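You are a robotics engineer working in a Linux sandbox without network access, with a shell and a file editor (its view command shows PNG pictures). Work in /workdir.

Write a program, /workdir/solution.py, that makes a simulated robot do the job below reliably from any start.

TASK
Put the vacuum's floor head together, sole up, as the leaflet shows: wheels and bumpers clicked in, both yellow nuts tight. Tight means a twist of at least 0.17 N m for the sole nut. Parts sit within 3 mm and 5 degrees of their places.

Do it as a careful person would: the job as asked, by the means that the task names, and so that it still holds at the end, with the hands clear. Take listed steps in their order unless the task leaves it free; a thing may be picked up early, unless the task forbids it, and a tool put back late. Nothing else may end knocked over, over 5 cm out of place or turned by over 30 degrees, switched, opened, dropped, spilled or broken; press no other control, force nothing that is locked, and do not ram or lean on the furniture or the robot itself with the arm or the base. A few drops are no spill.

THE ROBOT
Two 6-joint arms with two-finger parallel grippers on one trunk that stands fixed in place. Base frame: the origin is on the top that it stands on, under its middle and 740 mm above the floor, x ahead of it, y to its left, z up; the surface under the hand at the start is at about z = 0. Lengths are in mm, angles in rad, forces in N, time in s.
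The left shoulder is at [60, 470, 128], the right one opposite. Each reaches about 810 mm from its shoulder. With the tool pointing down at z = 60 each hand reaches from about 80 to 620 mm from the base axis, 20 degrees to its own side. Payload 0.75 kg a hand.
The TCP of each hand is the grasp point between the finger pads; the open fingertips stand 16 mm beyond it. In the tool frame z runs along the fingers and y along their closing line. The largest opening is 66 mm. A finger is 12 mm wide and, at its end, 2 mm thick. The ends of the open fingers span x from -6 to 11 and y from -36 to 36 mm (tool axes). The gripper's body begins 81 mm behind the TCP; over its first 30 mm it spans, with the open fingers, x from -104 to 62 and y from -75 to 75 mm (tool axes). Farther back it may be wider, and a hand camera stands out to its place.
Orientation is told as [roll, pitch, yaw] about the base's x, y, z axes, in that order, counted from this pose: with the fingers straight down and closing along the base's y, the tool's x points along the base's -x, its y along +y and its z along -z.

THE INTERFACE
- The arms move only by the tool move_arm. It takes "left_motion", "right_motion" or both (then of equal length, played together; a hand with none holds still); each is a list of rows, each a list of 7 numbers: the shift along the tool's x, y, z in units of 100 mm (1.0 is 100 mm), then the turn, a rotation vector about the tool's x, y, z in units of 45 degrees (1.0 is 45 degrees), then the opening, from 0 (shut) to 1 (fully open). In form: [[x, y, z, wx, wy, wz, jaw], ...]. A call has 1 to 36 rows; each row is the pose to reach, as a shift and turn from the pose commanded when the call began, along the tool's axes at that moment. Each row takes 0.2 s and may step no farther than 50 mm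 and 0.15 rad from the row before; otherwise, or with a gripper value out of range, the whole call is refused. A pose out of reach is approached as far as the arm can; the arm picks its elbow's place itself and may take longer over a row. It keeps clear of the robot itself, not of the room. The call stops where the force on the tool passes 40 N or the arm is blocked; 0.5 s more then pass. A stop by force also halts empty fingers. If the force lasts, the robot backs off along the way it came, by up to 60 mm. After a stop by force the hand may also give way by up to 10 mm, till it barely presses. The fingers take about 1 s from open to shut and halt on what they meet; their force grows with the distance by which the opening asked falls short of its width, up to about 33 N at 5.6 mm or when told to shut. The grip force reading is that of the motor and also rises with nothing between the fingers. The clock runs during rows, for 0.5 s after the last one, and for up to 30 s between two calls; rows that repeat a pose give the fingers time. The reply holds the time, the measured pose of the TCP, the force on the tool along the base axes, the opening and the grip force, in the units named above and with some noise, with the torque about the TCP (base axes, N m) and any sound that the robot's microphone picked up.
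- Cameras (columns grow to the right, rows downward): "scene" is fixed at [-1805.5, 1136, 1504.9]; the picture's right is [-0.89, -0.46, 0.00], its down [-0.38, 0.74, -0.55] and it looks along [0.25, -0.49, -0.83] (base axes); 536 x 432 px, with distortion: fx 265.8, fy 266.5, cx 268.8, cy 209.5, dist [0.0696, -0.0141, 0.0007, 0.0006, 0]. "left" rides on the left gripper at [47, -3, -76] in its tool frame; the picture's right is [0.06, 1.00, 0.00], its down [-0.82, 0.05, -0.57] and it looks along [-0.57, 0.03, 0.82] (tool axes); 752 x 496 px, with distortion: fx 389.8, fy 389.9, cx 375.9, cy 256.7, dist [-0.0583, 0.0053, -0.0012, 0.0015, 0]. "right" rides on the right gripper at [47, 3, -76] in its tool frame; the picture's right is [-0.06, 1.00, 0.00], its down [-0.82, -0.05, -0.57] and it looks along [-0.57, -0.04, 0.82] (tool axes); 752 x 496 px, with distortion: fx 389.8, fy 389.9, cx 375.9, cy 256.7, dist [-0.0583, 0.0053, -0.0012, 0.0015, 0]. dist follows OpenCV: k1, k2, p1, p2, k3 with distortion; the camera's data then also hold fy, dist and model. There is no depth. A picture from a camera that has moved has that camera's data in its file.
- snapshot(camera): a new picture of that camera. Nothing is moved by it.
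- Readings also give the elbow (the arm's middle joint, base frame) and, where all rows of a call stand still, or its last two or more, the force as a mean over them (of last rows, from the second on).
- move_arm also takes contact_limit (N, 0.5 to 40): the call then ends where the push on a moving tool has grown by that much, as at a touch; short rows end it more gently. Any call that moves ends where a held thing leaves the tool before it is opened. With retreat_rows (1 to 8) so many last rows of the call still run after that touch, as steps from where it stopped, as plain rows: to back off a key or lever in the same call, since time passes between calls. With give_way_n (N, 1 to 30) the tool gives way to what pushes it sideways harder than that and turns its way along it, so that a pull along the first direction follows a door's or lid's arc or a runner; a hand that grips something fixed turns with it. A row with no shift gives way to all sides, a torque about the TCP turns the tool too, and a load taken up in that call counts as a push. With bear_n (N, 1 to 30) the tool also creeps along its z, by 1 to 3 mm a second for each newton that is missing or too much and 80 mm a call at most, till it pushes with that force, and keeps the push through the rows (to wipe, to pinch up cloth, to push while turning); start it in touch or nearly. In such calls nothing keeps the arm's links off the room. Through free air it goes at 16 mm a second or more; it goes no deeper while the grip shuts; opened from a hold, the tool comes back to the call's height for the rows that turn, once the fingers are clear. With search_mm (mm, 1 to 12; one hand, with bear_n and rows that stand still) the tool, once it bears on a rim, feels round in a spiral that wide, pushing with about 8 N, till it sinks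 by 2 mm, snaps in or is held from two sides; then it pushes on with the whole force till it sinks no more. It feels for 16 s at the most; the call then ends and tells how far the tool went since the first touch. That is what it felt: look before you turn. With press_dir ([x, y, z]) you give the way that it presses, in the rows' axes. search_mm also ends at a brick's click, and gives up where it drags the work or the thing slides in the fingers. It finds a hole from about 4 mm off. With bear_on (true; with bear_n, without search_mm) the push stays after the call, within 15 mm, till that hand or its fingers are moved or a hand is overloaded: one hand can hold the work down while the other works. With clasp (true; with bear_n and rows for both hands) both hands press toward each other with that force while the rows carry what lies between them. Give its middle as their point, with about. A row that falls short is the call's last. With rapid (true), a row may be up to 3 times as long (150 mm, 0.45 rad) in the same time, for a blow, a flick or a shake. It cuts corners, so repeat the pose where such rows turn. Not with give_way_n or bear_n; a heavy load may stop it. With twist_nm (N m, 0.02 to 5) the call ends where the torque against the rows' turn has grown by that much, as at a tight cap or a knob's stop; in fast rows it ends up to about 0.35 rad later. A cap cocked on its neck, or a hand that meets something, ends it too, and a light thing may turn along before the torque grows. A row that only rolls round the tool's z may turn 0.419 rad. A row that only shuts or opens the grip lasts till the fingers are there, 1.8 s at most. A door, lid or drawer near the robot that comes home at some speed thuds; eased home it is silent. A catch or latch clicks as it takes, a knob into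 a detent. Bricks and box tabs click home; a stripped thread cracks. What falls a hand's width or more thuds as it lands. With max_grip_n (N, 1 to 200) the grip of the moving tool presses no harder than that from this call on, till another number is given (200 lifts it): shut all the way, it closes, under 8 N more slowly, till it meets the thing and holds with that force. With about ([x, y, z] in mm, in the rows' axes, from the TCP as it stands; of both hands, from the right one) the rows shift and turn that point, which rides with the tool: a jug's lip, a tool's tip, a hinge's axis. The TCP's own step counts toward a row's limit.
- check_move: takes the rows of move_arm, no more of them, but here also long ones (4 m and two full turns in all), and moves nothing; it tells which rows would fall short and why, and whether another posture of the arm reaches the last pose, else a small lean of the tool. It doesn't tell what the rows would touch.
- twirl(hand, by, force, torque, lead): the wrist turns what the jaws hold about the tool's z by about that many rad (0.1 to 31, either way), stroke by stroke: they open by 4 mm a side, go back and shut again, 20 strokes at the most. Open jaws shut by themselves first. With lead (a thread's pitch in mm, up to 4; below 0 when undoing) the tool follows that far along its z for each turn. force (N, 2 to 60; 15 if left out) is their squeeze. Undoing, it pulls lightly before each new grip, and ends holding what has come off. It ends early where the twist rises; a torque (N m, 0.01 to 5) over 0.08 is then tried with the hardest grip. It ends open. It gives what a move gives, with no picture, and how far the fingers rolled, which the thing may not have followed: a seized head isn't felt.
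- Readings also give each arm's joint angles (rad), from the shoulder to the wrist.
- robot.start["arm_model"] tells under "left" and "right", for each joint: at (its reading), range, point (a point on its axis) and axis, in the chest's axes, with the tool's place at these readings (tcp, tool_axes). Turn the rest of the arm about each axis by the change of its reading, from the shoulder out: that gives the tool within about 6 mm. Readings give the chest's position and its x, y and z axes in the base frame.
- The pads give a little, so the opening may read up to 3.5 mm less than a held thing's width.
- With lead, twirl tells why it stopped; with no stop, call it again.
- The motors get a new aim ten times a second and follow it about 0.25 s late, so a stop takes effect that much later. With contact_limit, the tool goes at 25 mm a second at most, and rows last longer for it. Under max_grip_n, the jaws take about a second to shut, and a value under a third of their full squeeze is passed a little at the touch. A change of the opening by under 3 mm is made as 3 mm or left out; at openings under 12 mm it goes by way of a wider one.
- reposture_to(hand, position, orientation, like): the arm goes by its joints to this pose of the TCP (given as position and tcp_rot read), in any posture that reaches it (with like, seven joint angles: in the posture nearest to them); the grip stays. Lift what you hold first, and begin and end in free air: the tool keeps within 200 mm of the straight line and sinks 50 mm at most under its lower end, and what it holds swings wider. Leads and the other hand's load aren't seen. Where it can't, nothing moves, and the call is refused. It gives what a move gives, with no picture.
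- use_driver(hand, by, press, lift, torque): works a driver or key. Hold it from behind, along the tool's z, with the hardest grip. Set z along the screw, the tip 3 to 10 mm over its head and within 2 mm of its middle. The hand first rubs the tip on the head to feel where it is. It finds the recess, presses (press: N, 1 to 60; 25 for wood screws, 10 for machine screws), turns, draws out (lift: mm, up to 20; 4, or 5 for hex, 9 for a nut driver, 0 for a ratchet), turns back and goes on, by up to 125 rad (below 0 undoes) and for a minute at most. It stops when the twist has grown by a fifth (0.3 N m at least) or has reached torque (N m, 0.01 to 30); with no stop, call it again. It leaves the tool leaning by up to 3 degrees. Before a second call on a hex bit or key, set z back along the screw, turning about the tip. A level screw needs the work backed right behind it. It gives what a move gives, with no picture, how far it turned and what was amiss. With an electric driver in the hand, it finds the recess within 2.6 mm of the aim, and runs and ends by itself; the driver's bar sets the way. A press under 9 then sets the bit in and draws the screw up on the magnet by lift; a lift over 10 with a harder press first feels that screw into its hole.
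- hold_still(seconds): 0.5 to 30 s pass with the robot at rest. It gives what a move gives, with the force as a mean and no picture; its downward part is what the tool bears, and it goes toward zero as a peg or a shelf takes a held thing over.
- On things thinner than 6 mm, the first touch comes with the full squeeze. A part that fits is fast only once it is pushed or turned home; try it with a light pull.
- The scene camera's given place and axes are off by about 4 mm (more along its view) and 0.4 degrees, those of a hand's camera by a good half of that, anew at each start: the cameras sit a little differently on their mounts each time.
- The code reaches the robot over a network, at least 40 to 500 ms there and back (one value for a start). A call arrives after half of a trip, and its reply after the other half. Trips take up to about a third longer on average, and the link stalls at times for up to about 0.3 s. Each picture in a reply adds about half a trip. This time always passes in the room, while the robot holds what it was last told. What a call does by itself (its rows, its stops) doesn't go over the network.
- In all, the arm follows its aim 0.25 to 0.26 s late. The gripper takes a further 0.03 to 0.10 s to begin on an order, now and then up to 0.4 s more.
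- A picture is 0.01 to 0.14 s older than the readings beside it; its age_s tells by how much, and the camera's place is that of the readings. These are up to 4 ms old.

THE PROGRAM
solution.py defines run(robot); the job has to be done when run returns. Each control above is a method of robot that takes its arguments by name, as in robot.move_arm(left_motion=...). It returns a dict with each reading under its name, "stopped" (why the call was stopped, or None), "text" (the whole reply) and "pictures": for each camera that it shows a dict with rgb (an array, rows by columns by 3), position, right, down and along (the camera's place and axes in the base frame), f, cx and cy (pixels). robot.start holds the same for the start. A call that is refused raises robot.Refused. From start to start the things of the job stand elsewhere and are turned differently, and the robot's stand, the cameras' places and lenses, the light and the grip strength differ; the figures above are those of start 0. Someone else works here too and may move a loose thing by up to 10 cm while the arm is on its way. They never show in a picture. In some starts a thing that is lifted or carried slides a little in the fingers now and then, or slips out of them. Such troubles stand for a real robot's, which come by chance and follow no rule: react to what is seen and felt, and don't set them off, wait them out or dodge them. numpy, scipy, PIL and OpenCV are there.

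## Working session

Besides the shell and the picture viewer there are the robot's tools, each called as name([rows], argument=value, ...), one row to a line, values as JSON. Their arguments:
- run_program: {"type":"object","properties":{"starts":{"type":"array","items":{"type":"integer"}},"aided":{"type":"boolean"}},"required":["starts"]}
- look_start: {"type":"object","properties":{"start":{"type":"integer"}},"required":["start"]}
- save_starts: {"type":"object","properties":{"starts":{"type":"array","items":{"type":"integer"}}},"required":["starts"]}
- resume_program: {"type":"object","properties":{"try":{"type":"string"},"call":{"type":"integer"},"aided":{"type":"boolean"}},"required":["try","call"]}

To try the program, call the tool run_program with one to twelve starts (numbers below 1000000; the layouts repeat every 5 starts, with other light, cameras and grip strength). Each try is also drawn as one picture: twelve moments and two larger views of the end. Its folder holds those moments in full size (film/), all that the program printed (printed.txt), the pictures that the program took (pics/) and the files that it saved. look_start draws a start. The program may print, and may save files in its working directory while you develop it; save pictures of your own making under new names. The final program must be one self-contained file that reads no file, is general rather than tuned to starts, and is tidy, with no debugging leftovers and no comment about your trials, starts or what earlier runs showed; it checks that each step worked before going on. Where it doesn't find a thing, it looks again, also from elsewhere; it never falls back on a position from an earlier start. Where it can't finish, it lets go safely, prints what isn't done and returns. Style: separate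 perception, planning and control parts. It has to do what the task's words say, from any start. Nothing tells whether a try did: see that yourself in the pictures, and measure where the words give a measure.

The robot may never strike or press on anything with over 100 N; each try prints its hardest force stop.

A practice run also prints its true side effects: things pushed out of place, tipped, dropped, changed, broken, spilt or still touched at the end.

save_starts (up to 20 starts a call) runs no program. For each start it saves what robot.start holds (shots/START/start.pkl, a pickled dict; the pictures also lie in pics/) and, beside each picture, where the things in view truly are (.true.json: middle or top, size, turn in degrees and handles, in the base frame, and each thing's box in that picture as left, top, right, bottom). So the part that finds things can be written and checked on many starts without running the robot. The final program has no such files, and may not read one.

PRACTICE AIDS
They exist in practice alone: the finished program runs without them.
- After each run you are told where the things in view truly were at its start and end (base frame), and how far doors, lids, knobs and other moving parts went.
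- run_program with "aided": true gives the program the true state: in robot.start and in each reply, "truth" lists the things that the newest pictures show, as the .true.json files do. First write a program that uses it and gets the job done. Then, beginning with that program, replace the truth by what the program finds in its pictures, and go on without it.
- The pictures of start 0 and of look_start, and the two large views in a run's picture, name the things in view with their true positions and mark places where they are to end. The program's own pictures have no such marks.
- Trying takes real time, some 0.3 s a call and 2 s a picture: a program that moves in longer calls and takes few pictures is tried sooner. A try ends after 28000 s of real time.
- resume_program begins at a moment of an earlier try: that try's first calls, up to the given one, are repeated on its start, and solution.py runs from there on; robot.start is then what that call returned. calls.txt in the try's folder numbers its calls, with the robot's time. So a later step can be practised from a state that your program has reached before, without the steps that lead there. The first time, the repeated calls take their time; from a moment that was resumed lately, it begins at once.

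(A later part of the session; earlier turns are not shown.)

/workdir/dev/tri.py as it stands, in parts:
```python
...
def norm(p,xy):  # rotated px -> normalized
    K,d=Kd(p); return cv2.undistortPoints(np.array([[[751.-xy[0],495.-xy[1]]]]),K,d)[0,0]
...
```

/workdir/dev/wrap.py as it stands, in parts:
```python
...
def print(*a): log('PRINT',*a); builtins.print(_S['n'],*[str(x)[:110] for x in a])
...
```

run_program(starts=[100,101,102,103,104,105,106,107,108,109,110,111])

```text
start 100: the program ran to its end; ended at 1620 s after 793 calls; force stops 0; side effects: none; picture: runs/037_start100/film.png
truly, at the start (base frame, mm): floor head shell middle [162.0, -5.0, 18.0], turned -88.0 degrees; brush roll middle [141.0, 234.0, 26.0], turned 3.0 degrees; sole plate middle [164.0, -252.0, 19.0], turned 0.0 degrees; sole nut middle [224.0, -339.0, 11.0], turned 90.0 degrees; floor head leaflet middle [464.0, 52.0, 133.0], turned -85.0 degrees; yellow tea towel middle [454.0, 400.0, 28.0], its own corners [[438.0, 371.0, 1.0], [396.0, 317.0, 8.0], [480.0, 339.0, 1.0], [473.0, 569.0, 1.0]], 21% lying open; brush roll tray middle [139.0, 278.0, 15.0], turned -87.0 degrees; sole plate tray middle [164.0, -271.0, 11.0], turned -90.0 degrees; orange t-shirt middle [424.0, -354.0, 35.0], its own corners (two of the hem, then the upper outer ends) [[322.0, -375.0, 2.0], [415.0, -391.0, 2.0], [498.0, -423.0, 3.0], [387.0, -259.0, 1.0]], the middle of its top edge [527.0, -322.0, 9.0], 23% lying open
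truly, at the end (base frame, mm): floor head shell middle [149.0, -9.0, 18.0], turned -93.0 degrees; bearing block middle [108.0, -113.0, 19.0], turned 87.0 degrees; bearing block middle [119.0, 99.0, 19.0], turned -93.0 degrees; brush roll middle [114.0, -7.0, 22.0], turned -93.0 degrees; sole plate middle [136.0, -7.0, 31.0], turned -93.0 degrees; rear wheel middle [184.0, 98.0, 25.0], turned -93.0 degrees; rear wheel middle [172.0, -119.0, 25.0], turned 87.0 degrees; sole nut middle [181.0, 41.0, 32.0], turned 21.0 degrees; rubber bumper middle [70.0, -110.0, 20.0], turned -92.0 degrees; sole nut middle [175.0, -62.0, 32.0], turned 37.0 degrees; rubber bumper middle [81.0, 100.0, 20.0], turned -92.0 degrees; sole plate tray middle [164.0, -271.0, 11.0], turned -90.0 degrees; brush roll tray middle [138.0, 278.0, 15.0], turned -87.0 degrees; orange t-shirt middle [424.0, -354.0, 35.0], its own corners (two of the hem, then the upper outer ends) [[322.0, -375.0, 2.0], [415.0, -391.0, 2.0], [498.0, -423.0, 3.0], [387.0, -259.0, 1.0]], the middle of its top edge [527.0, -322.0, 9.0], 23% lying open; yellow tea towel middle [454.0, 400.0, 28.0], its own corners [[438.0, 371.0, 1.0], [396.0, 317.0, 8.0], [480.0, 339.0, 1.0], [473.0, 569.0, 1.0]], 21% lying open; floor head leaflet middle [464.0, 52.0, 133.0], turned -85.0 degrees
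The nut took a twist of 0.32 N m.
The nut took a twist of 0.26 N m.
The floor head is put together.

start 101: the program ran to its end; ended at 1620 s after 827 calls; force stops 0; side effects: none; picture: runs/037_start101/film.png
truly, at the start (base frame, mm): floor head shell middle [171.0, 28.0, 18.0], turned -96.0 degrees; brush roll middle [142.0, 233.0, 26.0], turned 1.0 degrees; sole plate middle [137.0, -230.0, 19.0], turned 7.0 degrees; rubber bumper middle [47.0, -327.0, 16.0], turned 7.0 degrees; rubber bumper middle [250.0, 315.0, 16.0], turned -89.0 degrees; floor head leaflet middle [447.0, 14.0, 133.0], turned -94.0 degrees; yellow tea towel middle [454.0, 400.0, 28.0], its own corners [[438.0, 371.0, 1.0], [396.0, 317.0, 8.0], [480.0, 339.0, 1.0], [473.0, 569.0, 1.0]], 21% lying open; brush roll tray middle [140.0, 278.0, 15.0], turned -89.0 degrees; sole plate tray middle [139.0, -248.0, 11.0], turned -83.0 degrees; orange t-shirt middle [424.0, -354.0, 35.0], its own corners (two of the hem, then the upper outer ends) [[322.0, -375.0, 2.0], [415.0, -391.0, 2.0], [498.0, -423.0, 3.0], [387.0, -259.0, 1.0]], the middle of its top edge [527.0, -322.0, 9.0], 23% lying open
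truly, at the end (base frame, mm): floor head shell middle [152.0, 20.0, 18.0], turned -103.0 degrees; bearing block middle [94.0, -77.0, 19.0], turned 77.0 degrees; bearing block middle [141.0, 132.0, 19.0], turned -103.0 degrees; brush roll middle [117.0, 29.0, 22.0], turned -103.0 degrees; sole plate middle [140.0, 24.0, 31.0], turned -103.0 degrees; rear wheel middle [205.0, 120.0, 25.0], turned -102.0 degrees; rear wheel middle [157.0, -93.0, 25.0], turned 77.0 degrees; sole nut middle [193.0, 64.0, 32.0], turned 116.0 degrees; rubber bumper middle [58.0, -66.0, 20.0], turned -103.0 degrees; sole nut middle [170.0, -37.0, 32.0], turned 29.0 degrees; rubber bumper middle [104.0, 139.0, 20.0], turned -104.0 degrees; brush roll tray middle [140.0, 278.0, 15.0], turned -89.0 degrees; sole plate tray middle [139.0, -248.0, 11.0], turned -83.0 degrees; orange t-shirt middle [424.0, -354.0, 35.0], its own corners (two of the hem, then the upper outer ends) [[322.0, -375.0, 2.0], [415.0, -391.0, 2.0], [498.0, -423.0, 3.0], [387.0, -259.0, 1.0]], the middle of its top edge [527.0, -322.0, 9.0], 23% lying open; yellow tea towel middle [454.0, 400.0, 28.0], its own corners [[438.0, 371.0, 1.0], [396.0, 317.0, 8.0], [480.0, 339.0, 1.0], [473.0, 569.0, 1.0]], 21% lying open; floor head leaflet middle [447.0, 14.0, 133.0], turned -94.0 degrees
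Trying again, as the right arm: stopped in row 6 (right hand): the held thing left the tool; the commanded pose is now the measured one.
Trying again, as the sole plate has been moved.
The nut took a twist of 0.28 N m.
The nut took a twist of 0.25 N m.
The floor head is put together.

start 102: the program ran to its end; ended at 1535 s after 798 calls; force stops 0; side effects: none; picture: runs/037_start102/film.png
truly, at the start (base frame, mm): floor head shell middle [167.0, 7.0, 18.0], turned -97.0 degrees; brush roll middle [134.0, 233.0, 26.0], turned 2.0 degrees; sole plate middle [170.0, -249.0, 19.0], turned -3.0 degrees; floor head leaflet middle [470.0, 63.0, 133.0], turned -90.0 degrees; yellow tea towel middle [454.0, 400.0, 28.0], its own corners [[438.0, 371.0, 1.0], [396.0, 317.0, 8.0], [480.0, 339.0, 1.0], [473.0, 569.0, 1.0]], 21% lying open; sole plate tray middle [169.0, -267.0, 11.0], turned -93.0 degrees; brush roll tray middle [133.0, 278.0, 15.0], turned -88.0 degrees; orange t-shirt middle [424.0, -354.0, 35.0], its own corners (two of the hem, then the upper outer ends) [[322.0, -375.0, 2.0], [415.0, -391.0, 2.0], [498.0, -423.0, 3.0], [387.0, -259.0, 1.0]], the middle of its top edge [527.0, -322.0, 9.0], 23% lying open
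truly, at the end (base frame, mm): floor head shell middle [148.0, 11.0, 18.0], turned -104.0 degrees; bearing block middle [87.0, -84.0, 19.0], turned 76.0 degrees; bearing block middle [140.0, 123.0, 19.0], turned -104.0 degrees; brush roll middle [115.0, 20.0, 22.0], turned -104.0 degrees; sole plate middle [136.0, 15.0, 31.0], turned -104.0 degrees; rear wheel middle [204.0, 109.0, 25.0], turned -104.0 degrees; rear wheel middle [150.0, -102.0, 25.0], turned 76.0 degrees; sole nut middle [164.0, -47.0, 32.0], turned 0.0 degrees; rubber bumper middle [51.0, -73.0, 20.0], turned -105.0 degrees; sole nut middle [190.0, 54.0, 32.0], turned 41.0 degrees; rubber bumper middle [103.0, 131.0, 20.0], turned -104.0 degrees; sole plate tray middle [169.0, -267.0, 11.0], turned -93.0 degrees; brush roll tray middle [133.0, 279.0, 15.0], turned -89.0 degrees; orange t-shirt middle [424.0, -354.0, 35.0], its own corners (two of the hem, then the upper outer ends) [[322.0, -375.0, 2.0], [415.0, -391.0, 2.0], [498.0, -423.0, 3.0], [387.0, -259.0, 1.0]], the middle of its top edge [527.0, -322.0, 9.0], 23% lying open; yellow tea towel middle [454.0, 400.0, 28.0], its own corners [[438.0, 371.0, 1.0], [396.0, 317.0, 8.0], [480.0, 339.0, 1.0], [473.0, 569.0, 1.0]], 21% lying open; floor head leaflet middle [470.0, 63.0, 133.0], turned -90.0 degrees
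The nut took a twist of 0.27 N m.
The nut took a twist of 0.28 N m.
The floor head is put together.

start 103: the program ran to its end; ended at 1504 s after 784 calls; force stops 0; side effects: none; picture: runs/037_start103/film.png
truly, at the start (base frame, mm): floor head shell middle [206.0, 28.0, 18.0], turned -103.0 degrees; brush roll middle [127.0, 235.0, 26.0], turned -1.0 degrees; sole plate middle [157.0, -241.0, 19.0], turned -7.0 degrees; rubber bumper middle [239.0, 312.0, 16.0], turned -91.0 degrees; floor head leaflet middle [447.0, 3.0, 133.0], turned -87.0 degrees; yellow tea towel middle [454.0, 401.0, 28.0], its own corners [[438.0, 371.0, 1.0], [396.0, 317.0, 8.0], [480.0, 339.0, 1.0], [473.0, 569.0, 1.0]], 21% lying open; sole plate tray middle [155.0, -260.0, 11.0], turned -97.0 degrees; brush roll tray middle [129.0, 280.0, 15.0], turned -91.0 degrees; orange t-shirt middle [424.0, -354.0, 35.0], its own corners (two of the hem, then the upper outer ends) [[322.0, -374.0, 2.0], [415.0, -390.0, 2.0], [498.0, -423.0, 3.0], [388.0, -259.0, 1.0]], the middle of its top edge [527.0, -322.0, 9.0], 23% lying open
truly, at the end (base frame, mm): floor head shell middle [184.0, 26.0, 18.0], turned -110.0 degrees; bearing block middle [114.0, -63.0, 19.0], turned 70.0 degrees; bearing block middle [187.0, 138.0, 19.0], turned -110.0 degrees; brush roll middle [151.0, 38.0, 22.0], turned -110.0 degrees; sole plate middle [172.0, 31.0, 31.0], turned -110.0 degrees; rear wheel middle [249.0, 119.0, 25.0], turned -110.0 degrees; rear wheel middle [175.0, -86.0, 25.0], turned 71.0 degrees; sole nut middle [229.0, 65.0, 32.0], turned -22.0 degrees; rubber bumper middle [80.0, -48.0, 20.0], turned -110.0 degrees; sole nut middle [194.0, -33.0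, 32.0], turned 15.0 degrees; rubber bumper middle [150.0, 150.0, 20.0], turned -109.0 degrees; sole plate tray middle [155.0, -260.0, 11.0], turned -97.0 degrees; brush roll tray middle [128.0, 280.0, 15.0], turned -91.0 degrees; orange t-shirt middle [424.0, -354.0, 35.0], its own corners (two of the hem, then the upper outer ends) [[322.0, -374.0, 2.0], [415.0, -390.0, 2.0], [498.0, -423.0, 3.0], [388.0, -259.0, 1.0]], the middle of its top edge [527.0, -322.0, 9.0], 23% lying open; yellow tea towel middle [454.0, 401.0, 28.0], its own corners [[438.0, 371.0, 1.0], [396.0, 317.0, 8.0], [480.0, 339.0, 1.0], [473.0, 569.0, 1.0]], 21% lying open; floor head leaflet middle [447.0, 3.0, 133.0], turned -87.0 degrees
The nut took a twist of 0.31 N m.
The nut took a twist of 0.29 N m.
The floor head is put together.

start 104: the program ran to its end; ended at 1258 s after 793 calls; force stops 0; side effects: none; picture: runs/037_start104/film.png
truly, at the start (base frame, mm): floor head shell middle [205.0, 9.0, 18.0], turned -81.0 degrees; brush roll middle [146.0, 236.0, 26.0], turned 5.0 degrees; sole plate middle [124.0, -244.0, 19.0], turned 3.0 degrees; rubber bumper middle [249.0, 325.0, 16.0], turned -85.0 degrees; floor head leaflet middle [440.0, 55.0, 133.0], turned -86.0 degrees; orange t-shirt middle [424.0, -354.0, 35.0], its own corners (two of the hem, then the upper outer ends) [[322.0, -375.0, 2.0], [415.0, -391.0, 2.0], [498.0, -423.0, 3.0], [387.0, -259.0, 1.0]], the middle of its top edge [527.0, -322.0, 9.0], 23% lying open; yellow tea towel middle [454.0, 400.0, 28.0], its own corners [[438.0, 371.0, 1.0], [396.0, 317.0, 8.0], [480.0, 339.0, 1.0], [473.0, 569.0, 1.0]], 21% lying open; brush roll tray middle [142.0, 281.0, 15.0], turned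 -85.0 degrees; sole plate tray middle [124.0, -263.0, 11.0], turned -87.0 degrees
truly, at the end (base frame, mm): floor head shell middle [191.0, -2.0, 18.0], turned -88.0 degrees; bearing block middle [160.0, -110.0, 19.0], turned 92.0 degrees; bearing block middle [152.0, 103.0, 19.0], turned -87.0 degrees; brush roll middle [156.0, -3.0, 22.0], turned -87.0 degrees; sole plate middle [178.0, -2.0, 31.0], turned -88.0 degrees; rear wheel middle [216.0, 108.0, 25.0], turned -88.0 degrees; rear wheel middle [225.0, -110.0, 25.0], turned 92.0 degrees; sole nut middle [218.0, 51.0, 32.0], turned 47.0 degrees; rubber bumper middle [122.0, -110.0, 20.0], turned -88.0 degrees; sole nut middle [223.0, -53.0, 32.0], turned -1.0 degrees; rubber bumper middle [113.0, 100.0, 20.0], turned -88.0 degrees; brush roll tray middle [142.0, 281.0, 15.0], turned -85.0 degrees; sole plate tray middle [124.0, -263.0, 11.0], turned -87.0 degrees; orange t-shirt middle [424.0, -354.0, 35.0], its own corners (two of the hem, then the upper outer ends) [[322.0, -375.0, 2.0], [415.0, -391.0, 2.0], [498.0, -423.0, 3.0], [387.0, -259.0, 1.0]], the middle of its top edge [527.0, -322.0, 9.0], 23% lying open; yellow tea towel middle [454.0, 400.0, 28.0], its own corners [[438.0, 371.0, 1.0], [396.0, 317.0, 8.0], [480.0, 339.0, 1.0], [473.0, 569.0, 1.0]], 21% lying open; floor head leaflet middle [440.0, 55.0, 133.0], turned -86.0 degrees
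The nut took a twist of 0.27 N m.
The nut took a twist of 0.03 N m.
The nut took a twist of 0.27 N m.
The floor head is put together.

start 105: the program ran to its end; ended at 1430 s after 781 calls; force stops 0; side effects: none; picture: runs/037_start105/film.png
truly, at the start (base frame, mm): floor head shell middle [162.0, -5.0, 18.0], turned -88.0 degrees; brush roll middle [141.0, 234.0, 26.0], turned 3.0 degrees; sole plate middle [164.0, -252.0, 19.0], turned 0.0 degrees; rubber bumper middle [64.0, -339.0, 16.0], turned 0.0 degrees; rubber bumper middle [247.0, 318.0, 16.0], turned -87.0 degrees; floor head leaflet middle [464.0, 52.0, 133.0], turned -85.0 degrees; yellow tea towel middle [454.0, 401.0, 28.0], its own corners [[438.0, 371.0, 1.0], [396.0, 317.0, 8.0], [480.0, 339.0, 1.0], [473.0, 569.0, 1.0]], 21% lying open; brush roll tray middle [139.0, 278.0, 15.0], turned -87.0 degrees; sole plate tray middle [164.0, -271.0, 11.0], turned -90.0 degrees; orange t-shirt middle [424.0, -354.0, 35.0], its own corners (two of the hem, then the upper outer ends) [[322.0, -374.0, 2.0], [415.0, -390.0, 2.0], [498.0, -423.0, 3.0], [388.0, -259.0, 1.0]], the middle of its top edge [527.0, -322.0, 9.0], 23% lying open
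truly, at the end (base frame, mm): floor head shell middle [148.0, -8.0, 18.0], turned -91.0 degrees; bearing block middle [109.0, -113.0, 19.0], turned 89.0 degrees; bearing block middle [114.0, 100.0, 19.0], turned -91.0 degrees; brush roll middle [111.0, -6.0, 22.0], turned -91.0 degrees; sole plate middle [135.0, -7.0, 31.0], turned -91.0 degrees; rear wheel middle [180.0, 101.0, 25.0], turned -91.0 degrees; rear wheel middle [175.0, -117.0, 25.0], turned 89.0 degrees; sole nut middle [178.0, 44.0, 32.0], turned -26.0 degrees; rubber bumper middle [72.0, -111.0, 20.0], turned -92.0 degrees; rubber bumper middle [77.0, 99.0, 20.0], turned -92.0 degrees; sole plate tray middle [164.0, -271.0, 11.0], turned -90.0 degrees; brush roll tray middle [137.0, 279.0, 15.0], turned -87.0 degrees; orange t-shirt middle [424.0, -354.0, 35.0], its own corners (two of the hem, then the upper outer ends) [[322.0, -374.0, 2.0], [415.0, -390.0, 2.0], [498.0, -423.0, 3.0], [388.0, -259.0, 1.0]], the middle of its top edge [527.0, -322.0, 9.0], 23% lying open; yellow tea towel middle [454.0, 401.0, 28.0], its own corners [[438.0, 371.0, 1.0], [396.0, 317.0, 8.0], [480.0, 339.0, 1.0], [473.0, 569.0, 1.0]], 21% lying open; floor head leaflet middle [464.0, 52.0, 133.0], turned -85.0 degrees
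The nut took a twist of 0.27 N m.
The nut took a twist of 0.29 N m.
The floor head is put together.

start 106: the program ran to its end; ended at 1440 s after 845 calls; force stops 0; side effects: none; picture: runs/037_start106/film.png
truly, at the start (base frame, mm): floor head shell middle [171.0, 28.0, 18.0], turned -96.0 degrees; brush roll middle [141.0, 233.0, 26.0], turned 1.0 degrees; sole plate middle [137.0, -230.0, 19.0], turned 7.0 degrees; rubber bumper middle [249.0, 315.0, 16.0], turned -89.0 degrees; floor head leaflet middle [447.0, 14.0, 133.0], turned -94.0 degrees; yellow tea towel middle [454.0, 401.0, 28.0], its own corners [[438.0, 371.0, 1.0], [396.0, 317.0, 8.0], [480.0, 339.0, 1.0], [473.0, 569.0, 1.0]], 21% lying open; sole plate tray middle [139.0, -248.0, 11.0], turned -83.0 degrees; brush roll tray middle [140.0, 278.0, 15.0], turned -89.0 degrees; orange t-shirt middle [424.0, -354.0, 35.0], its own corners (two of the hem, then the upper outer ends) [[322.0, -374.0, 2.0], [415.0, -390.0, 2.0], [498.0, -423.0, 3.0], [388.0, -259.0, 1.0]], the middle of its top edge [527.0, -322.0, 9.0], 23% lying open
truly, at the end (base frame, mm): floor head shell middle [149.0, 24.0, 18.0], turned -105.0 degrees; bearing block middle [86.0, -70.0, 19.0], turned 75.0 degrees; bearing block middle [142.0, 136.0, 19.0], turned -105.0 degrees; brush roll middle [114.0, 34.0, 22.0], turned -105.0 degrees; sole plate middle [137.0, 28.0, 31.0], turned -105.0 degrees; rear wheel middle [206.0, 121.0, 25.0], turned -105.0 degrees; rear wheel middle [149.0, -89.0, 25.0], turned 75.0 degrees; sole nut middle [191.0, 66.0, 32.0], turned 78.0 degrees; sole nut middle [164.0, -34.0, 32.0], turned 36.0 degrees; rubber bumper middle [106.0, 145.0, 20.0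], turned -105.0 degrees; brush roll tray middle [140.0, 278.0, 15.0], turned -89.0 degrees; sole plate tray middle [139.0, -248.0, 11.0], turned -83.0 degrees; orange t-shirt middle [424.0, -354.0, 35.0], its own corners (two of the hem, then the upper outer ends) [[322.0, -374.0, 2.0], [415.0, -390.0, 2.0], [498.0, -423.0, 3.0], [388.0, -259.0, 1.0]], the middle of its top edge [527.0, -322.0, 9.0], 23% lying open; yellow tea towel middle [454.0, 401.0, 28.0], its own corners [[438.0, 371.0, 1.0], [396.0, 317.0, 8.0], [480.0, 339.0, 1.0], [473.0, 569.0, 1.0]], 21% lying open; floor head leaflet middle [447.0, 14.0, 133.0], turned -94.0 degrees
The nut took a twist of 0.20 N m.
The nut took a twist of 0.24 N m.
The floor head is put together.

start 107: the program ran to its end; ended at 1371 s after 810 calls; force stops 0; side effects: none; picture: runs/037_start107/film.png
truly, at the start (base frame, mm): floor head shell middle [167.0, 7.0, 18.0], turned -97.0 degrees; brush roll middle [134.0, 233.0, 26.0], turned 2.0 degrees; sole plate middle [170.0, -249.0, 19.0], turned -3.0 degrees; rubber bumper middle [242.0, 316.0, 16.0], turned -88.0 degrees; floor head leaflet middle [470.0, 64.0, 133.0], turned -90.0 degrees; yellow tea towel middle [454.0, 401.0, 28.0], its own corners [[438.0, 371.0, 1.0], [396.0, 317.0, 8.0], [480.0, 339.0, 1.0], [473.0, 569.0, 1.0]], 21% lying open; brush roll tray middle [133.0, 278.0, 15.0], turned -88.0 degrees; sole plate tray middle [169.0, -267.0, 11.0], turned -93.0 degrees; orange t-shirt middle [424.0, -354.0, 35.0], its own corners (two of the hem, then the upper outer ends) [[322.0, -374.0, 2.0], [415.0, -390.0, 2.0], [498.0, -423.0, 3.0], [388.0, -259.0, 1.0]], the middle of its top edge [527.0, -322.0, 9.0],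 23% lying open
truly, at the end (base frame, mm): floor head shell middle [144.0, 9.0, 18.0], turned -101.0 degrees; bearing block middle [89.0, -89.0, 19.0], turned 79.0 degrees; bearing block middle [130.0, 120.0, 19.0], turned -101.0 degrees; brush roll middle [109.0, 16.0, 22.0], turned -101.0 degrees; sole plate middle [132.0, 12.0, 31.0], turned -101.0 degrees; rear wheel middle [194.0, 110.0, 25.0], turned -101.0 degrees; rear wheel middle [153.0, -104.0, 25.0], turned 79.0 degrees; sole nut middle [163.0, -48.0, 32.0], turned 21.0 degrees; sole nut middle [183.0, 54.0, 32.0], turned 40.0 degrees; rubber bumper middle [92.0, 126.0, 20.0], turned -101.0 degrees; sole plate tray middle [169.0, -267.0, 11.0], turned -93.0 degrees; brush roll tray middle [132.0, 278.0, 15.0], turned -88.0 degrees; orange t-shirt middle [424.0, -354.0, 35.0], its own corners (two of the hem, then the upper outer ends) [[322.0, -374.0, 2.0], [415.0, -390.0, 2.0], [498.0, -423.0, 3.0], [388.0, -259.0, 1.0]], the middle of its top edge [527.0, -322.0, 9.0], 23% lying open; yellow tea towel middle [454.0, 401.0, 28.0], its own corners [[438.0, 371.0, 1.0], [396.0, 317.0, 8.0], [480.0, 339.0, 1.0], [473.0, 569.0, 1.0]], 21% lying open; floor head leaflet middle [470.0, 64.0, 133.0], turned -90.0 degrees
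The nut took a twist of 0.26 N m.
The nut took a twist of 0.27 N m.
The floor head is put together.

start 108: the program ran to its end; ended at 1265 s after 789 calls; force stops 0; side effects: none; picture: runs/037_start108/film.png
truly, at the start (base frame, mm): floor head shell middle [206.0, 28.0, 18.0], turned -103.0 degrees; brush roll middle [127.0, 235.0, 26.0], turned -1.0 degrees; sole plate middle [157.0, -241.0, 19.0], turned -7.0 degrees; floor head leaflet middle [447.0, 3.0, 133.0], turned -87.0 degrees; yellow tea towel middle [454.0, 401.0, 28.0], its own corners [[438.0, 371.0, 1.0], [396.0, 317.0, 8.0], [480.0, 339.0, 1.0], [473.0, 569.0, 1.0]], 21% lying open; brush roll tray middle [129.0, 280.0, 15.0], turned -91.0 degrees; sole plate tray middle [155.0, -260.0, 11.0], turned -97.0 degrees; orange t-shirt middle [424.0, -354.0, 35.0], its own corners (two of the hem, then the upper outer ends) [[322.0, -374.0, 2.0], [415.0, -390.0, 2.0], [498.0, -423.0, 3.0], [388.0, -259.0, 1.0]], the middle of its top edge [527.0, -322.0, 9.0], 23% lying open
truly, at the end (base frame, mm): floor head shell middle [194.0, 28.0, 18.0], turned -107.0 degrees; bearing block middle [128.0, -64.0, 19.0], turned 73.0 degrees; bearing block middle [191.0, 140.0, 19.0], turned -107.0 degrees; brush roll middle [160.0, 38.0, 22.0], turned -107.0 degrees; sole plate middle [182.0, 32.0, 31.0], turned -107.0 degrees; rear wheel middle [254.0, 123.0, 25.0], turned -107.0 degrees; sole nut middle [237.0, 69.0, 32.0], turned -19.0 degrees; rubber bumper middle [93.0, -51.0, 20.0], turned -108.0 degrees; sole nut middle [207.0, -31.0, 32.0], turned 15.0 degrees; rubber bumper middle [155.0, 150.0, 20.0], turned -107.0 degrees; sole plate tray middle [155.0,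 -260.0, 11.0], turned -97.0 degrees; brush roll tray middle [128.0, 280.0, 15.0], turned -91.0 degrees; orange t-shirt middle [424.0, -354.0, 35.0], its own corners (two of the hem, then the upper outer ends) [[322.0, -374.0, 2.0], [415.0, -390.0, 2.0], [498.0, -423.0, 3.0], [388.0, -259.0, 1.0]], the middle of its top edge [527.0, -322.0, 9.0], 23% lying open; yellow tea towel middle [454.0, 401.0, 28.0], its own corners [[438.0, 371.0, 1.0], [396.0, 317.0, 8.0], [480.0, 339.0, 1.0], [473.0, 569.0, 1.0]], 21% lying open; floor head leaflet middle [447.0, 3.0, 133.0], turned -87.0 degrees
The nut took a twist of 0.32 N m.
The nut took a twist of 0.28 N m.
The floor head is put together.

start 109: the program ran to its end; ended at 1572 s after 826 calls; force stops 0; side effects: none; picture: runs/037_start109/film.png
truly, at the start (base frame, mm): floor head shell middle [205.0, 9.0, 18.0], turned -81.0 degrees; brush roll middle [146.0, 236.0, 26.0], turned 5.0 degrees; sole plate middle [124.0, -244.0, 19.0], turned 3.0 degrees; rubber bumper middle [28.0, -335.0, 16.0], turned 3.0 degrees; rubber bumper middle [249.0, 325.0, 16.0], turned -85.0 degrees; floor head leaflet middle [440.0, 55.0, 133.0], turned -86.0 degrees; yellow tea towel middle [454.0, 400.0, 28.0], its own corners [[438.0, 371.0, 1.0], [396.0, 317.0, 8.0], [480.0, 339.0, 1.0], [473.0, 569.0, 1.0]], 21% lying open; brush roll tray middle [142.0, 281.0, 15.0], turned -85.0 degrees; sole plate tray middle [124.0, -263.0, 11.0], turned -87.0 degrees; orange t-shirt middle [424.0, -354.0, 35.0], its own corners (two of the hem, then the upper outer ends) [[322.0, -375.0, 2.0], [415.0, -391.0, 2.0], [498.0, -423.0, 3.0], [387.0, -259.0, 1.0]], the middle of its top edge [527.0, -322.0,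 9.0], 23% lying open
truly, at the end (base frame, mm): floor head shell middle [186.0, 3.0, 18.0], turned -85.0 degrees; bearing block middle [159.0, -106.0, 19.0], turned 95.0 degrees; bearing block middle [140.0, 107.0, 19.0], turned -85.0 degrees; brush roll middle [150.0, 0.0, 22.0], turned -85.0 degrees; sole plate middle [174.0, 4.0, 31.0], turned -86.0 degrees; rear wheel middle [205.0, 114.0, 25.0], turned -85.0 degrees; rear wheel middle [225.0, -103.0, 25.0], turned 95.0 degrees; sole nut middle [211.0, 58.0, 32.0], turned 45.0 degrees; rubber bumper middle [122.0, -108.0, 20.0], turned -85.0 degrees; sole nut middle [220.0, -46.0, 32.0], turned 5.0 degrees; rubber bumper middle [103.0, 101.0, 20.0], turned -84.0 degrees; brush roll tray middle [142.0, 281.0, 15.0], turned -85.0 degrees; sole plate tray middle [124.0, -263.0, 11.0], turned -87.0 degrees; orange t-shirt middle [424.0, -354.0, 35.0], its own corners (two of the hem, then the upper outer ends) [[322.0, -375.0, 2.0], [415.0, -391.0, 2.0], [498.0, -423.0, 3.0], [387.0, -259.0, 1.0]], the middle of its top edge [527.0, -322.0, 9.0], 23% lying open; yellow tea towel middle [454.0, 400.0, 28.0], its own corners [[438.0, 371.0, 1.0], [396.0, 317.0, 8.0], [480.0, 339.0, 1.0], [473.0, 569.0, 1.0]], 21% lying open; floor head leaflet middle [440.0, 55.0, 133.0], turned -86.0 degrees
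Trying again, as the right arm: stopped in row 6 (right hand): the held thing left the tool; the commanded pose is now the measured one.
The nut took a twist of 0.31 N m.
The nut took a twist of 0.28 N m.
The floor head is put together.

start 110: the program ran to its end; ended at 1468 s after 752 calls; force stops 0; side effects: none; picture: runs/037_start110/film.png
truly, at the start (base frame, mm): floor head shell middle [162.0, -5.0, 18.0], turned -88.0 degrees; brush roll middle [141.0, 234.0, 26.0], turned 3.0 degrees; sole plate middle [164.0, -252.0, 19.0], turned 0.0 degrees; rubber bumper middle [247.0, 318.0, 16.0], turned -87.0 degrees; floor head leaflet middle [464.0, 52.0, 133.0], turned -85.0 degrees; yellow tea towel middle [454.0, 400.0, 28.0], its own corners [[438.0, 371.0, 1.0], [396.0, 317.0, 8.0], [480.0, 339.0, 1.0], [473.0, 569.0, 1.0]], 21% lying open; brush roll tray middle [139.0, 278.0, 15.0], turned -87.0 degrees; sole plate tray middle [164.0, -271.0, 11.0], turned -90.0 degrees; orange t-shirt middle [424.0, -354.0, 35.0], its own corners (two of the hem, then the upper outer ends) [[322.0, -375.0, 2.0], [415.0, -391.0, 2.0], [498.0, -423.0, 3.0], [387.0, -259.0, 1.0]], the middle of its top edge [527.0, -322.0, 9.0], 23% lying open
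truly, at the end (base frame, mm): floor head shell middle [144.0, -5.0, 18.0], turned -92.0 degrees; bearing block middle [106.0, -111.0, 19.0], turned 88.0 degrees; bearing block middle [112.0, 103.0, 19.0], turned -92.0 degrees; brush roll middle [109.0, -3.0, 22.0], turned -92.0 degrees; sole plate middle [132.0, -3.0, 31.0], turned -92.0 degrees; rear wheel middle [178.0, 103.0, 25.0], turned -92.0 degrees; rear wheel middle [170.0, -115.0, 25.0], turned 88.0 degrees; sole nut middle [176.0, 46.0, 32.0], turned 31.0 degrees; rubber bumper middle [67.0, -107.0, 20.0], turned -92.0 degrees; sole nut middle [172.0, -58.0, 32.0], turned 41.0 degrees; rubber bumper middle [75.0, 103.0, 20.0], turned -92.0 degrees; sole plate tray middle [164.0, -271.0, 11.0], turned -90.0 degrees; brush roll tray middle [139.0, 278.0, 15.0], turned -87.0 degrees; orange t-shirt middle [424.0, -354.0, 35.0], its own corners (two of the hem, then the upper outer ends) [[322.0, -375.0, 2.0], [415.0, -391.0, 2.0], [498.0, -423.0, 3.0], [387.0, -259.0, 1.0]], the middle of its top edge [527.0, -322.0, 9.0], 23% lying open; yellow tea towel middle [454.0, 400.0, 28.0], its own corners [[438.0, 371.0, 1.0], [396.0, 317.0, 8.0], [480.0, 339.0, 1.0], [473.0, 569.0, 1.0]], 21% lying open; floor head leaflet middle [464.0, 52.0, 133.0], turned -85.0 degrees
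The nut took a twist of 0.28 N m.
The nut took a twist of 0.27 N m.
The floor head is put together.

start 111: the program ran to its end; ended at 1225 s after 769 calls; force stops 0; side effects: none; picture: runs/037_start111/film.png
truly, at the start (base frame, mm): floor head shell middle [171.0, 28.0, 18.0], turned -96.0 degrees; brush roll middle [142.0, 233.0, 26.0], turned 1.0 degrees; sole plate middle [137.0, -230.0, 19.0], turned 7.0 degrees; rubber bumper middle [250.0, 315.0, 16.0], turned -89.0 degrees; orange t-shirt middle [424.0, -354.0, 35.0], its own corners (two of the hem, then the upper outer ends) [[322.0, -375.0, 2.0], [415.0, -391.0, 2.0], [498.0, -423.0, 3.0], [387.0, -259.0, 1.0]], the middle of its top edge [527.0, -322.0, 9.0], 23% lying open; yellow tea towel middle [454.0, 400.0, 28.0], its own corners [[438.0, 371.0, 1.0], [396.0, 317.0, 8.0], [480.0, 339.0, 1.0], [473.0, 569.0, 1.0]], 21% lying open; sole plate tray middle [139.0, -248.0, 11.0], turned -83.0 degrees; brush roll tray middle [140.0, 278.0, 15.0], turned -89.0 degrees
truly, at the end (base frame, mm): floor head shell middle [147.0, 24.0, 18.0], turned -102.0 degrees; bearing block middle [90.0, -74.0, 19.0], turned 78.0 degrees; bearing block middle [134.0, 136.0, 19.0], turned -102.0 degrees; brush roll middle [112.0, 33.0, 22.0], turned -102.0 degrees; sole plate middle [135.0, 27.0, 31.0], turned -102.0 degrees; rear wheel middle [198.0, 124.0, 25.0], turned -102.0 degrees; rear wheel middle [153.0, -89.0, 25.0], turned 78.0 degrees; sole nut middle [187.0, 69.0, 32.0], turned 85.0 degrees; sole nut middle [165.0, -33.0, 32.0], turned 24.0 degrees; rubber bumper middle [97.0, 142.0, 20.0], turned -101.0 degrees; brush roll tray middle [140.0, 278.0, 15.0],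 turned -89.0 degrees; sole plate tray middle [139.0, -248.0, 11.0], turned -83.0 degrees; orange t-shirt middle [424.0, -354.0, 35.0], its own corners (two of the hem, then the upper outer ends) [[322.0, -375.0, 2.0], [415.0, -391.0, 2.0], [498.0, -423.0, 3.0], [387.0, -259.0, 1.0]], the middle of its top edge [527.0, -322.0, 9.0], 23% lying open; yellow tea towel middle [454.0, 400.0, 28.0], its own corners [[438.0, 371.0, 1.0], [396.0, 317.0, 8.0], [480.0, 339.0, 1.0], [473.0, 569.0, 1.0]], 21% lying open; floor head leaflet middle [447.0, 14.0, 133.0], turned -94.0 degrees
The nut took a twist of 0.27 N m.
The nut took a twist of 0.31 N m.
The floor head is put together.
```

```bash
cd /workdir && cat > /tmp/m.py <<'E'
import numpy as np
T={100:"S149,-9,18,-93 B108,-113,19,87 B119,99,19,-93 R114,-7,22,-93 P136,-7,31,-93 W184,98,25,-93 W172,-119,25,87 N181,41,32 U70,-110,20,-92 N175,-62,32 U81,100,20,-92",
101:"S152,20,18,-103 B94,-77,19,77 B141,132,19,-103 R117,29,22,-103 P140,24,31,-103 W205,120,25,-102 W157,-93,25,77 N193,64,32 U58,-66,20,-103 N170,-37,32 U104,139,20,-104",
102:"S148,11,18,-104 B87,-84,19,76 B140,123,19,-104 R115,20,22,-104 P136,15,31,-104 W204,109,25,-104 W150,-102,25,76 N164,-47,32 U51,-73,20,-105 N190,54,32 U103,131,20,-104",
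103:"S184,26,18,-110 B114,-63,19,70 B187,138,19,-110 R151,38,22,-110 P172,31,31,-110 W249,119,25,-110 W175,-86,25,71 N229,65,32 U80,-48,20,-110 N194,-33,32 U150,150,20,-109",
104:"S191,-2,18,-88 B160,-110,19,92 B152,103,19,-87 R156,-3,22,-87 P178,-2,31,-88 W216,108,25,-88 W225,-110,25,92 N218,51,32 U122,-110,20,-88 N223,-53,32 U113,100,20,-88",
105:"S148,-8,18,-91 B109,-113,19,89 B114,100,19,-91 R111,-6,22,-91 P135,-7,31,-91 W180,101,25,-91 W175,-117,25,89 N178,44,32 U72,-111,20,-92 U77,99,20,-92",
106:"S149,24,18,-105 B86,-70,19,75 B142,136,19,-105 R114,34,22,-105 P137,28,31,-105 W206,121,25,-105 W149,-89,25,75 N191,66,32 N164,-34,32 U106,145,20,-105",
107:"S144,9,18,-101 B89,-89,19,79 B130,120,19,-101 R109,16,22,-101 P132,12,31,-101 W194,110,25,-101 W153,-104,25,79 N163,-48,32 N183,54,32 U92,126,20,-101",
108:"S194,28,18,-107 B128,-64,19,73 B191,140,19,-107 R160,38,22,-107 P182,32,31,-107 W254,123,25,-107 N237,69,32 U93,-51,20,-108 N207,-31,32 U155,150,20,-107",
109:"S186,3,18,-85 B159,-106,19,95 B140,107,19,-85 R150,0,22,-85 P174,4,31,-86 W205,114,25,-85 W225,-103,25,95 N211,58,32 U122,-108,20,-85 N220,-46,32 U103,101,20,-84",
110:"S144,-5,18,-92 B106,-111,19,88 B112,103,19,-92 R109,-3,22,-92 P132,-3,31,-92 W178,103,25,-92 W170,-115,25,88 N176,46,32 U67,-107,20,-92 N172,-58,32 U75,103,20,-92",
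111:"S147,24,18,-102 B90,-74,19,78 B134,136,19,-102 R112,33,22,-102 P135,27,31,-102 W198,124,25,-102 W153,-89,25,78 N187,69,32 N165,-33,32 U97,142,20,-101"}
seat=dict(B=(107,0,18.5),R=(0,0,22),P=(0,23.5,31),W=(109,65,25),N=(52,65,31.6),U=(105,-37.8,20))
for s,l in T.items():
    it=[(w[0],np.array(w[1:].split(','),float)) for w in l.split()]; S=it[0][1]; a=np.radians(S[3]); R=np.array([[np.cos(a),np.sin(a)],[-np.sin(a),np.cos(a)]])
    d=[];an=[]
    for k,v in it[1:]:
        x,y=R@(v[:2]-S[:2])+(0,35.5); d.append((round(float(np.linalg.norm(np.array([abs(x),y,v[2]])-seat[k])),1),k))
        if len(v)>3: an.append(abs((v[3]-S[3]+90)%180-90))
    print(s,len(d),max(d),max(an))
E
python3 /tmp/m.py; python3 - <<'E'
import cv2,glob,numpy as np
def im(f,t):
    a=cv2.imread(f)[::-1,::-1]; a=(255*(a/255.)**.7).astype(np.uint8)[130:]; a=cv2.resize(a,None,fx=.72,fy=.72,interpolation=cv2.INTER_AREA); cv2.putText(a,t,(4,22),0,.7,(0,0,255),2); return a
L=[]
for s in range(100,112):
    fs=sorted(glob.glob(f'/workdir/runs/037_start{s}/pics/*.png'),key=lambda f:int(f.split('/')[-1].split('_')[0]))
    print(s,len(fs),fs[-1].split('/')[-1])
    L+= [im(f,f'{s} '+f.split('/')[-1]) for f in fs[-2:]]
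cv2.imwrite('/workdir/v/a.png',np.vstack([np.hstack(L[0::2][i:i+3]) for i in range(0,12,3)]))
cv2.imwrite('/workdir/v/b.png',np.vstack([np.hstack(L[1::2][i:i+3]) for i in range(0,12,3)]))
E
```

```text
100 10 (1.7, 'P') 1.0
101 10 (1.3, 'P') 1.0
102 10 (1.5, 'R') 1.0
103 10 (1.2, 'P') 1.0
104 10 (1.1, 'U') 1.0
105 9 (2.2, 'B') 1.0
106 9 (1.1, 'R') 0.0
107 9 (1.0, 'B') 0.0
108 9 (0.9, 'B') 1.0
109 10 (2.0, 'P') 1.0
110 10 (1.6, 'P') 0.0
111 9 (1.6, 'R') 1.0
100 137 854_right.png
101 137 888_right.png
102 140 859_right.png
103 139 844_right.png
104 139 847_right.png
105 140 839_right.png
106 143 902_right.png
107 137 867_right.png
108 140 845_right.png
109 142 886_right.png
110 131 811_right.png
111 140 824_right.png
```

View /workdir/v/a.png

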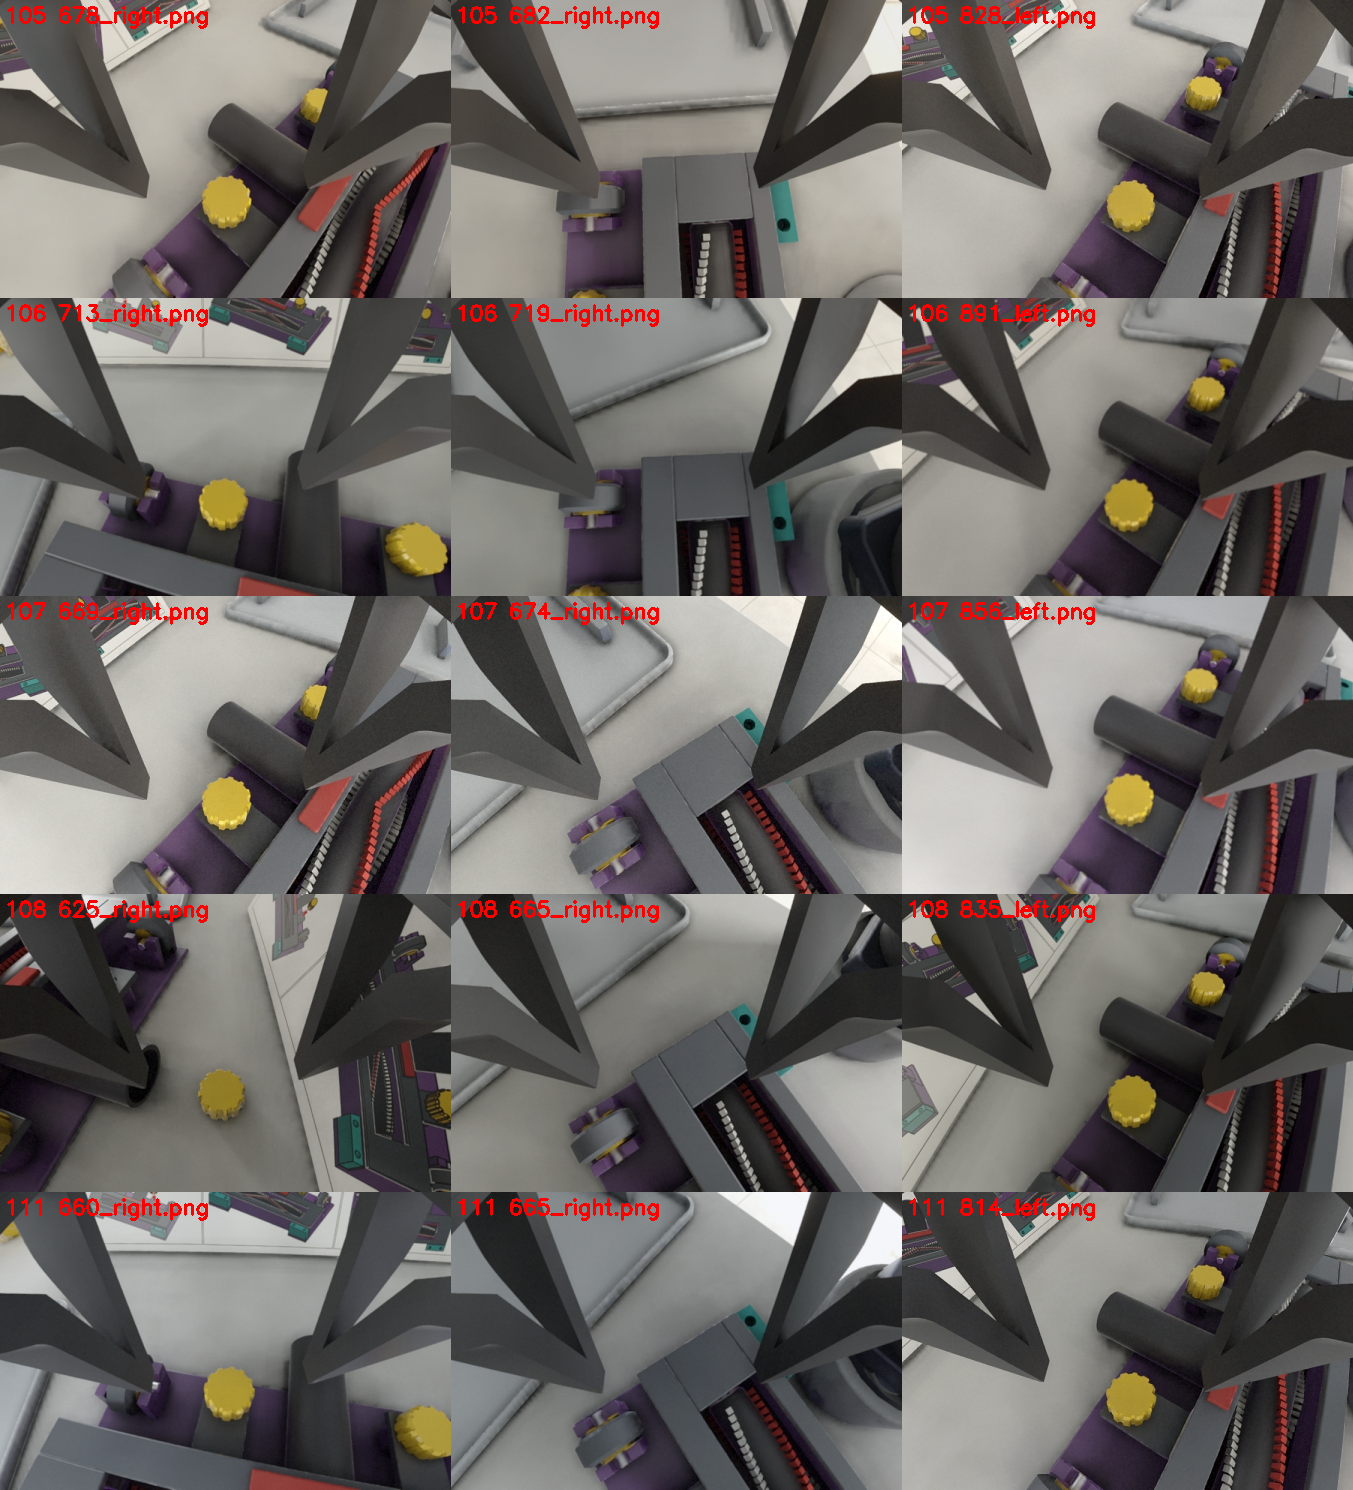

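```bash
cd /workdir && grep -h -i -E "left the tool|stopped|thud|crack" runs/037_start*/calls.txt | head; python3 - <<'E'
import cv2,glob,numpy as np
def im(f,t):
    a=cv2.imread(f)[::-1,::-1]; a=(255*(a/255.)**.7).astype(np.uint8); a=cv2.resize(a,None,fx=.6,fy=.6,interpolation=cv2.INTER_AREA); cv2.putText(a,t,(4,22),0,.7,(0,0,255),2); return a
rows=[]
for s in (105,106,107,108,111):
    fs=sorted(glob.glob(f'/workdir/runs/037_start{s}/pics/*.png'),key=lambda f:int(f.split('/')[-1].split('_')[0]))[:-2]
    r=[f for f in fs if 'right' in f]; l=[f for f in fs if 'left' in f]
    rows.append(np.hstack([im(f,f'{s} '+f.split('/')[-1]) for f in (r[-2],r[-1],l[-1])]))
cv2.imwrite('/workdir/v/a.png',np.vstack(rows))
E
for s in 101 109; do ls runs/037_start$s/pics/*.png | sed 's/.*\///; s/_\(.\).*/\1/' | sed -n 48,92p | tr '\n' ' '; echo; done
```

```text
258l 263l 267l 278l 283l 287l 295l 297l 307l 312l 316l 327l 334r 338r 345r 347r 355r 360r 364r 375r 381r 384r 398l 403r 409r 415l 420r 426r 429r 436r 438r 446r 451r 456r 459r 473r 475r 488r 497r 503l 511r 521r 530r 539r 547r 
253l 255l 261l 266l 270l 280l 285l 288l 297l 299l 309l 312l 317l 320l 327l 330l 337l 342l 347l 357l 365r 368r 373r 375r 381r 386r 390r 399r 405r 408r 420l 426r 431r 434r 443r 445r 451r 456r 461r 464r 473r 475r 480r 488r 495l 
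```

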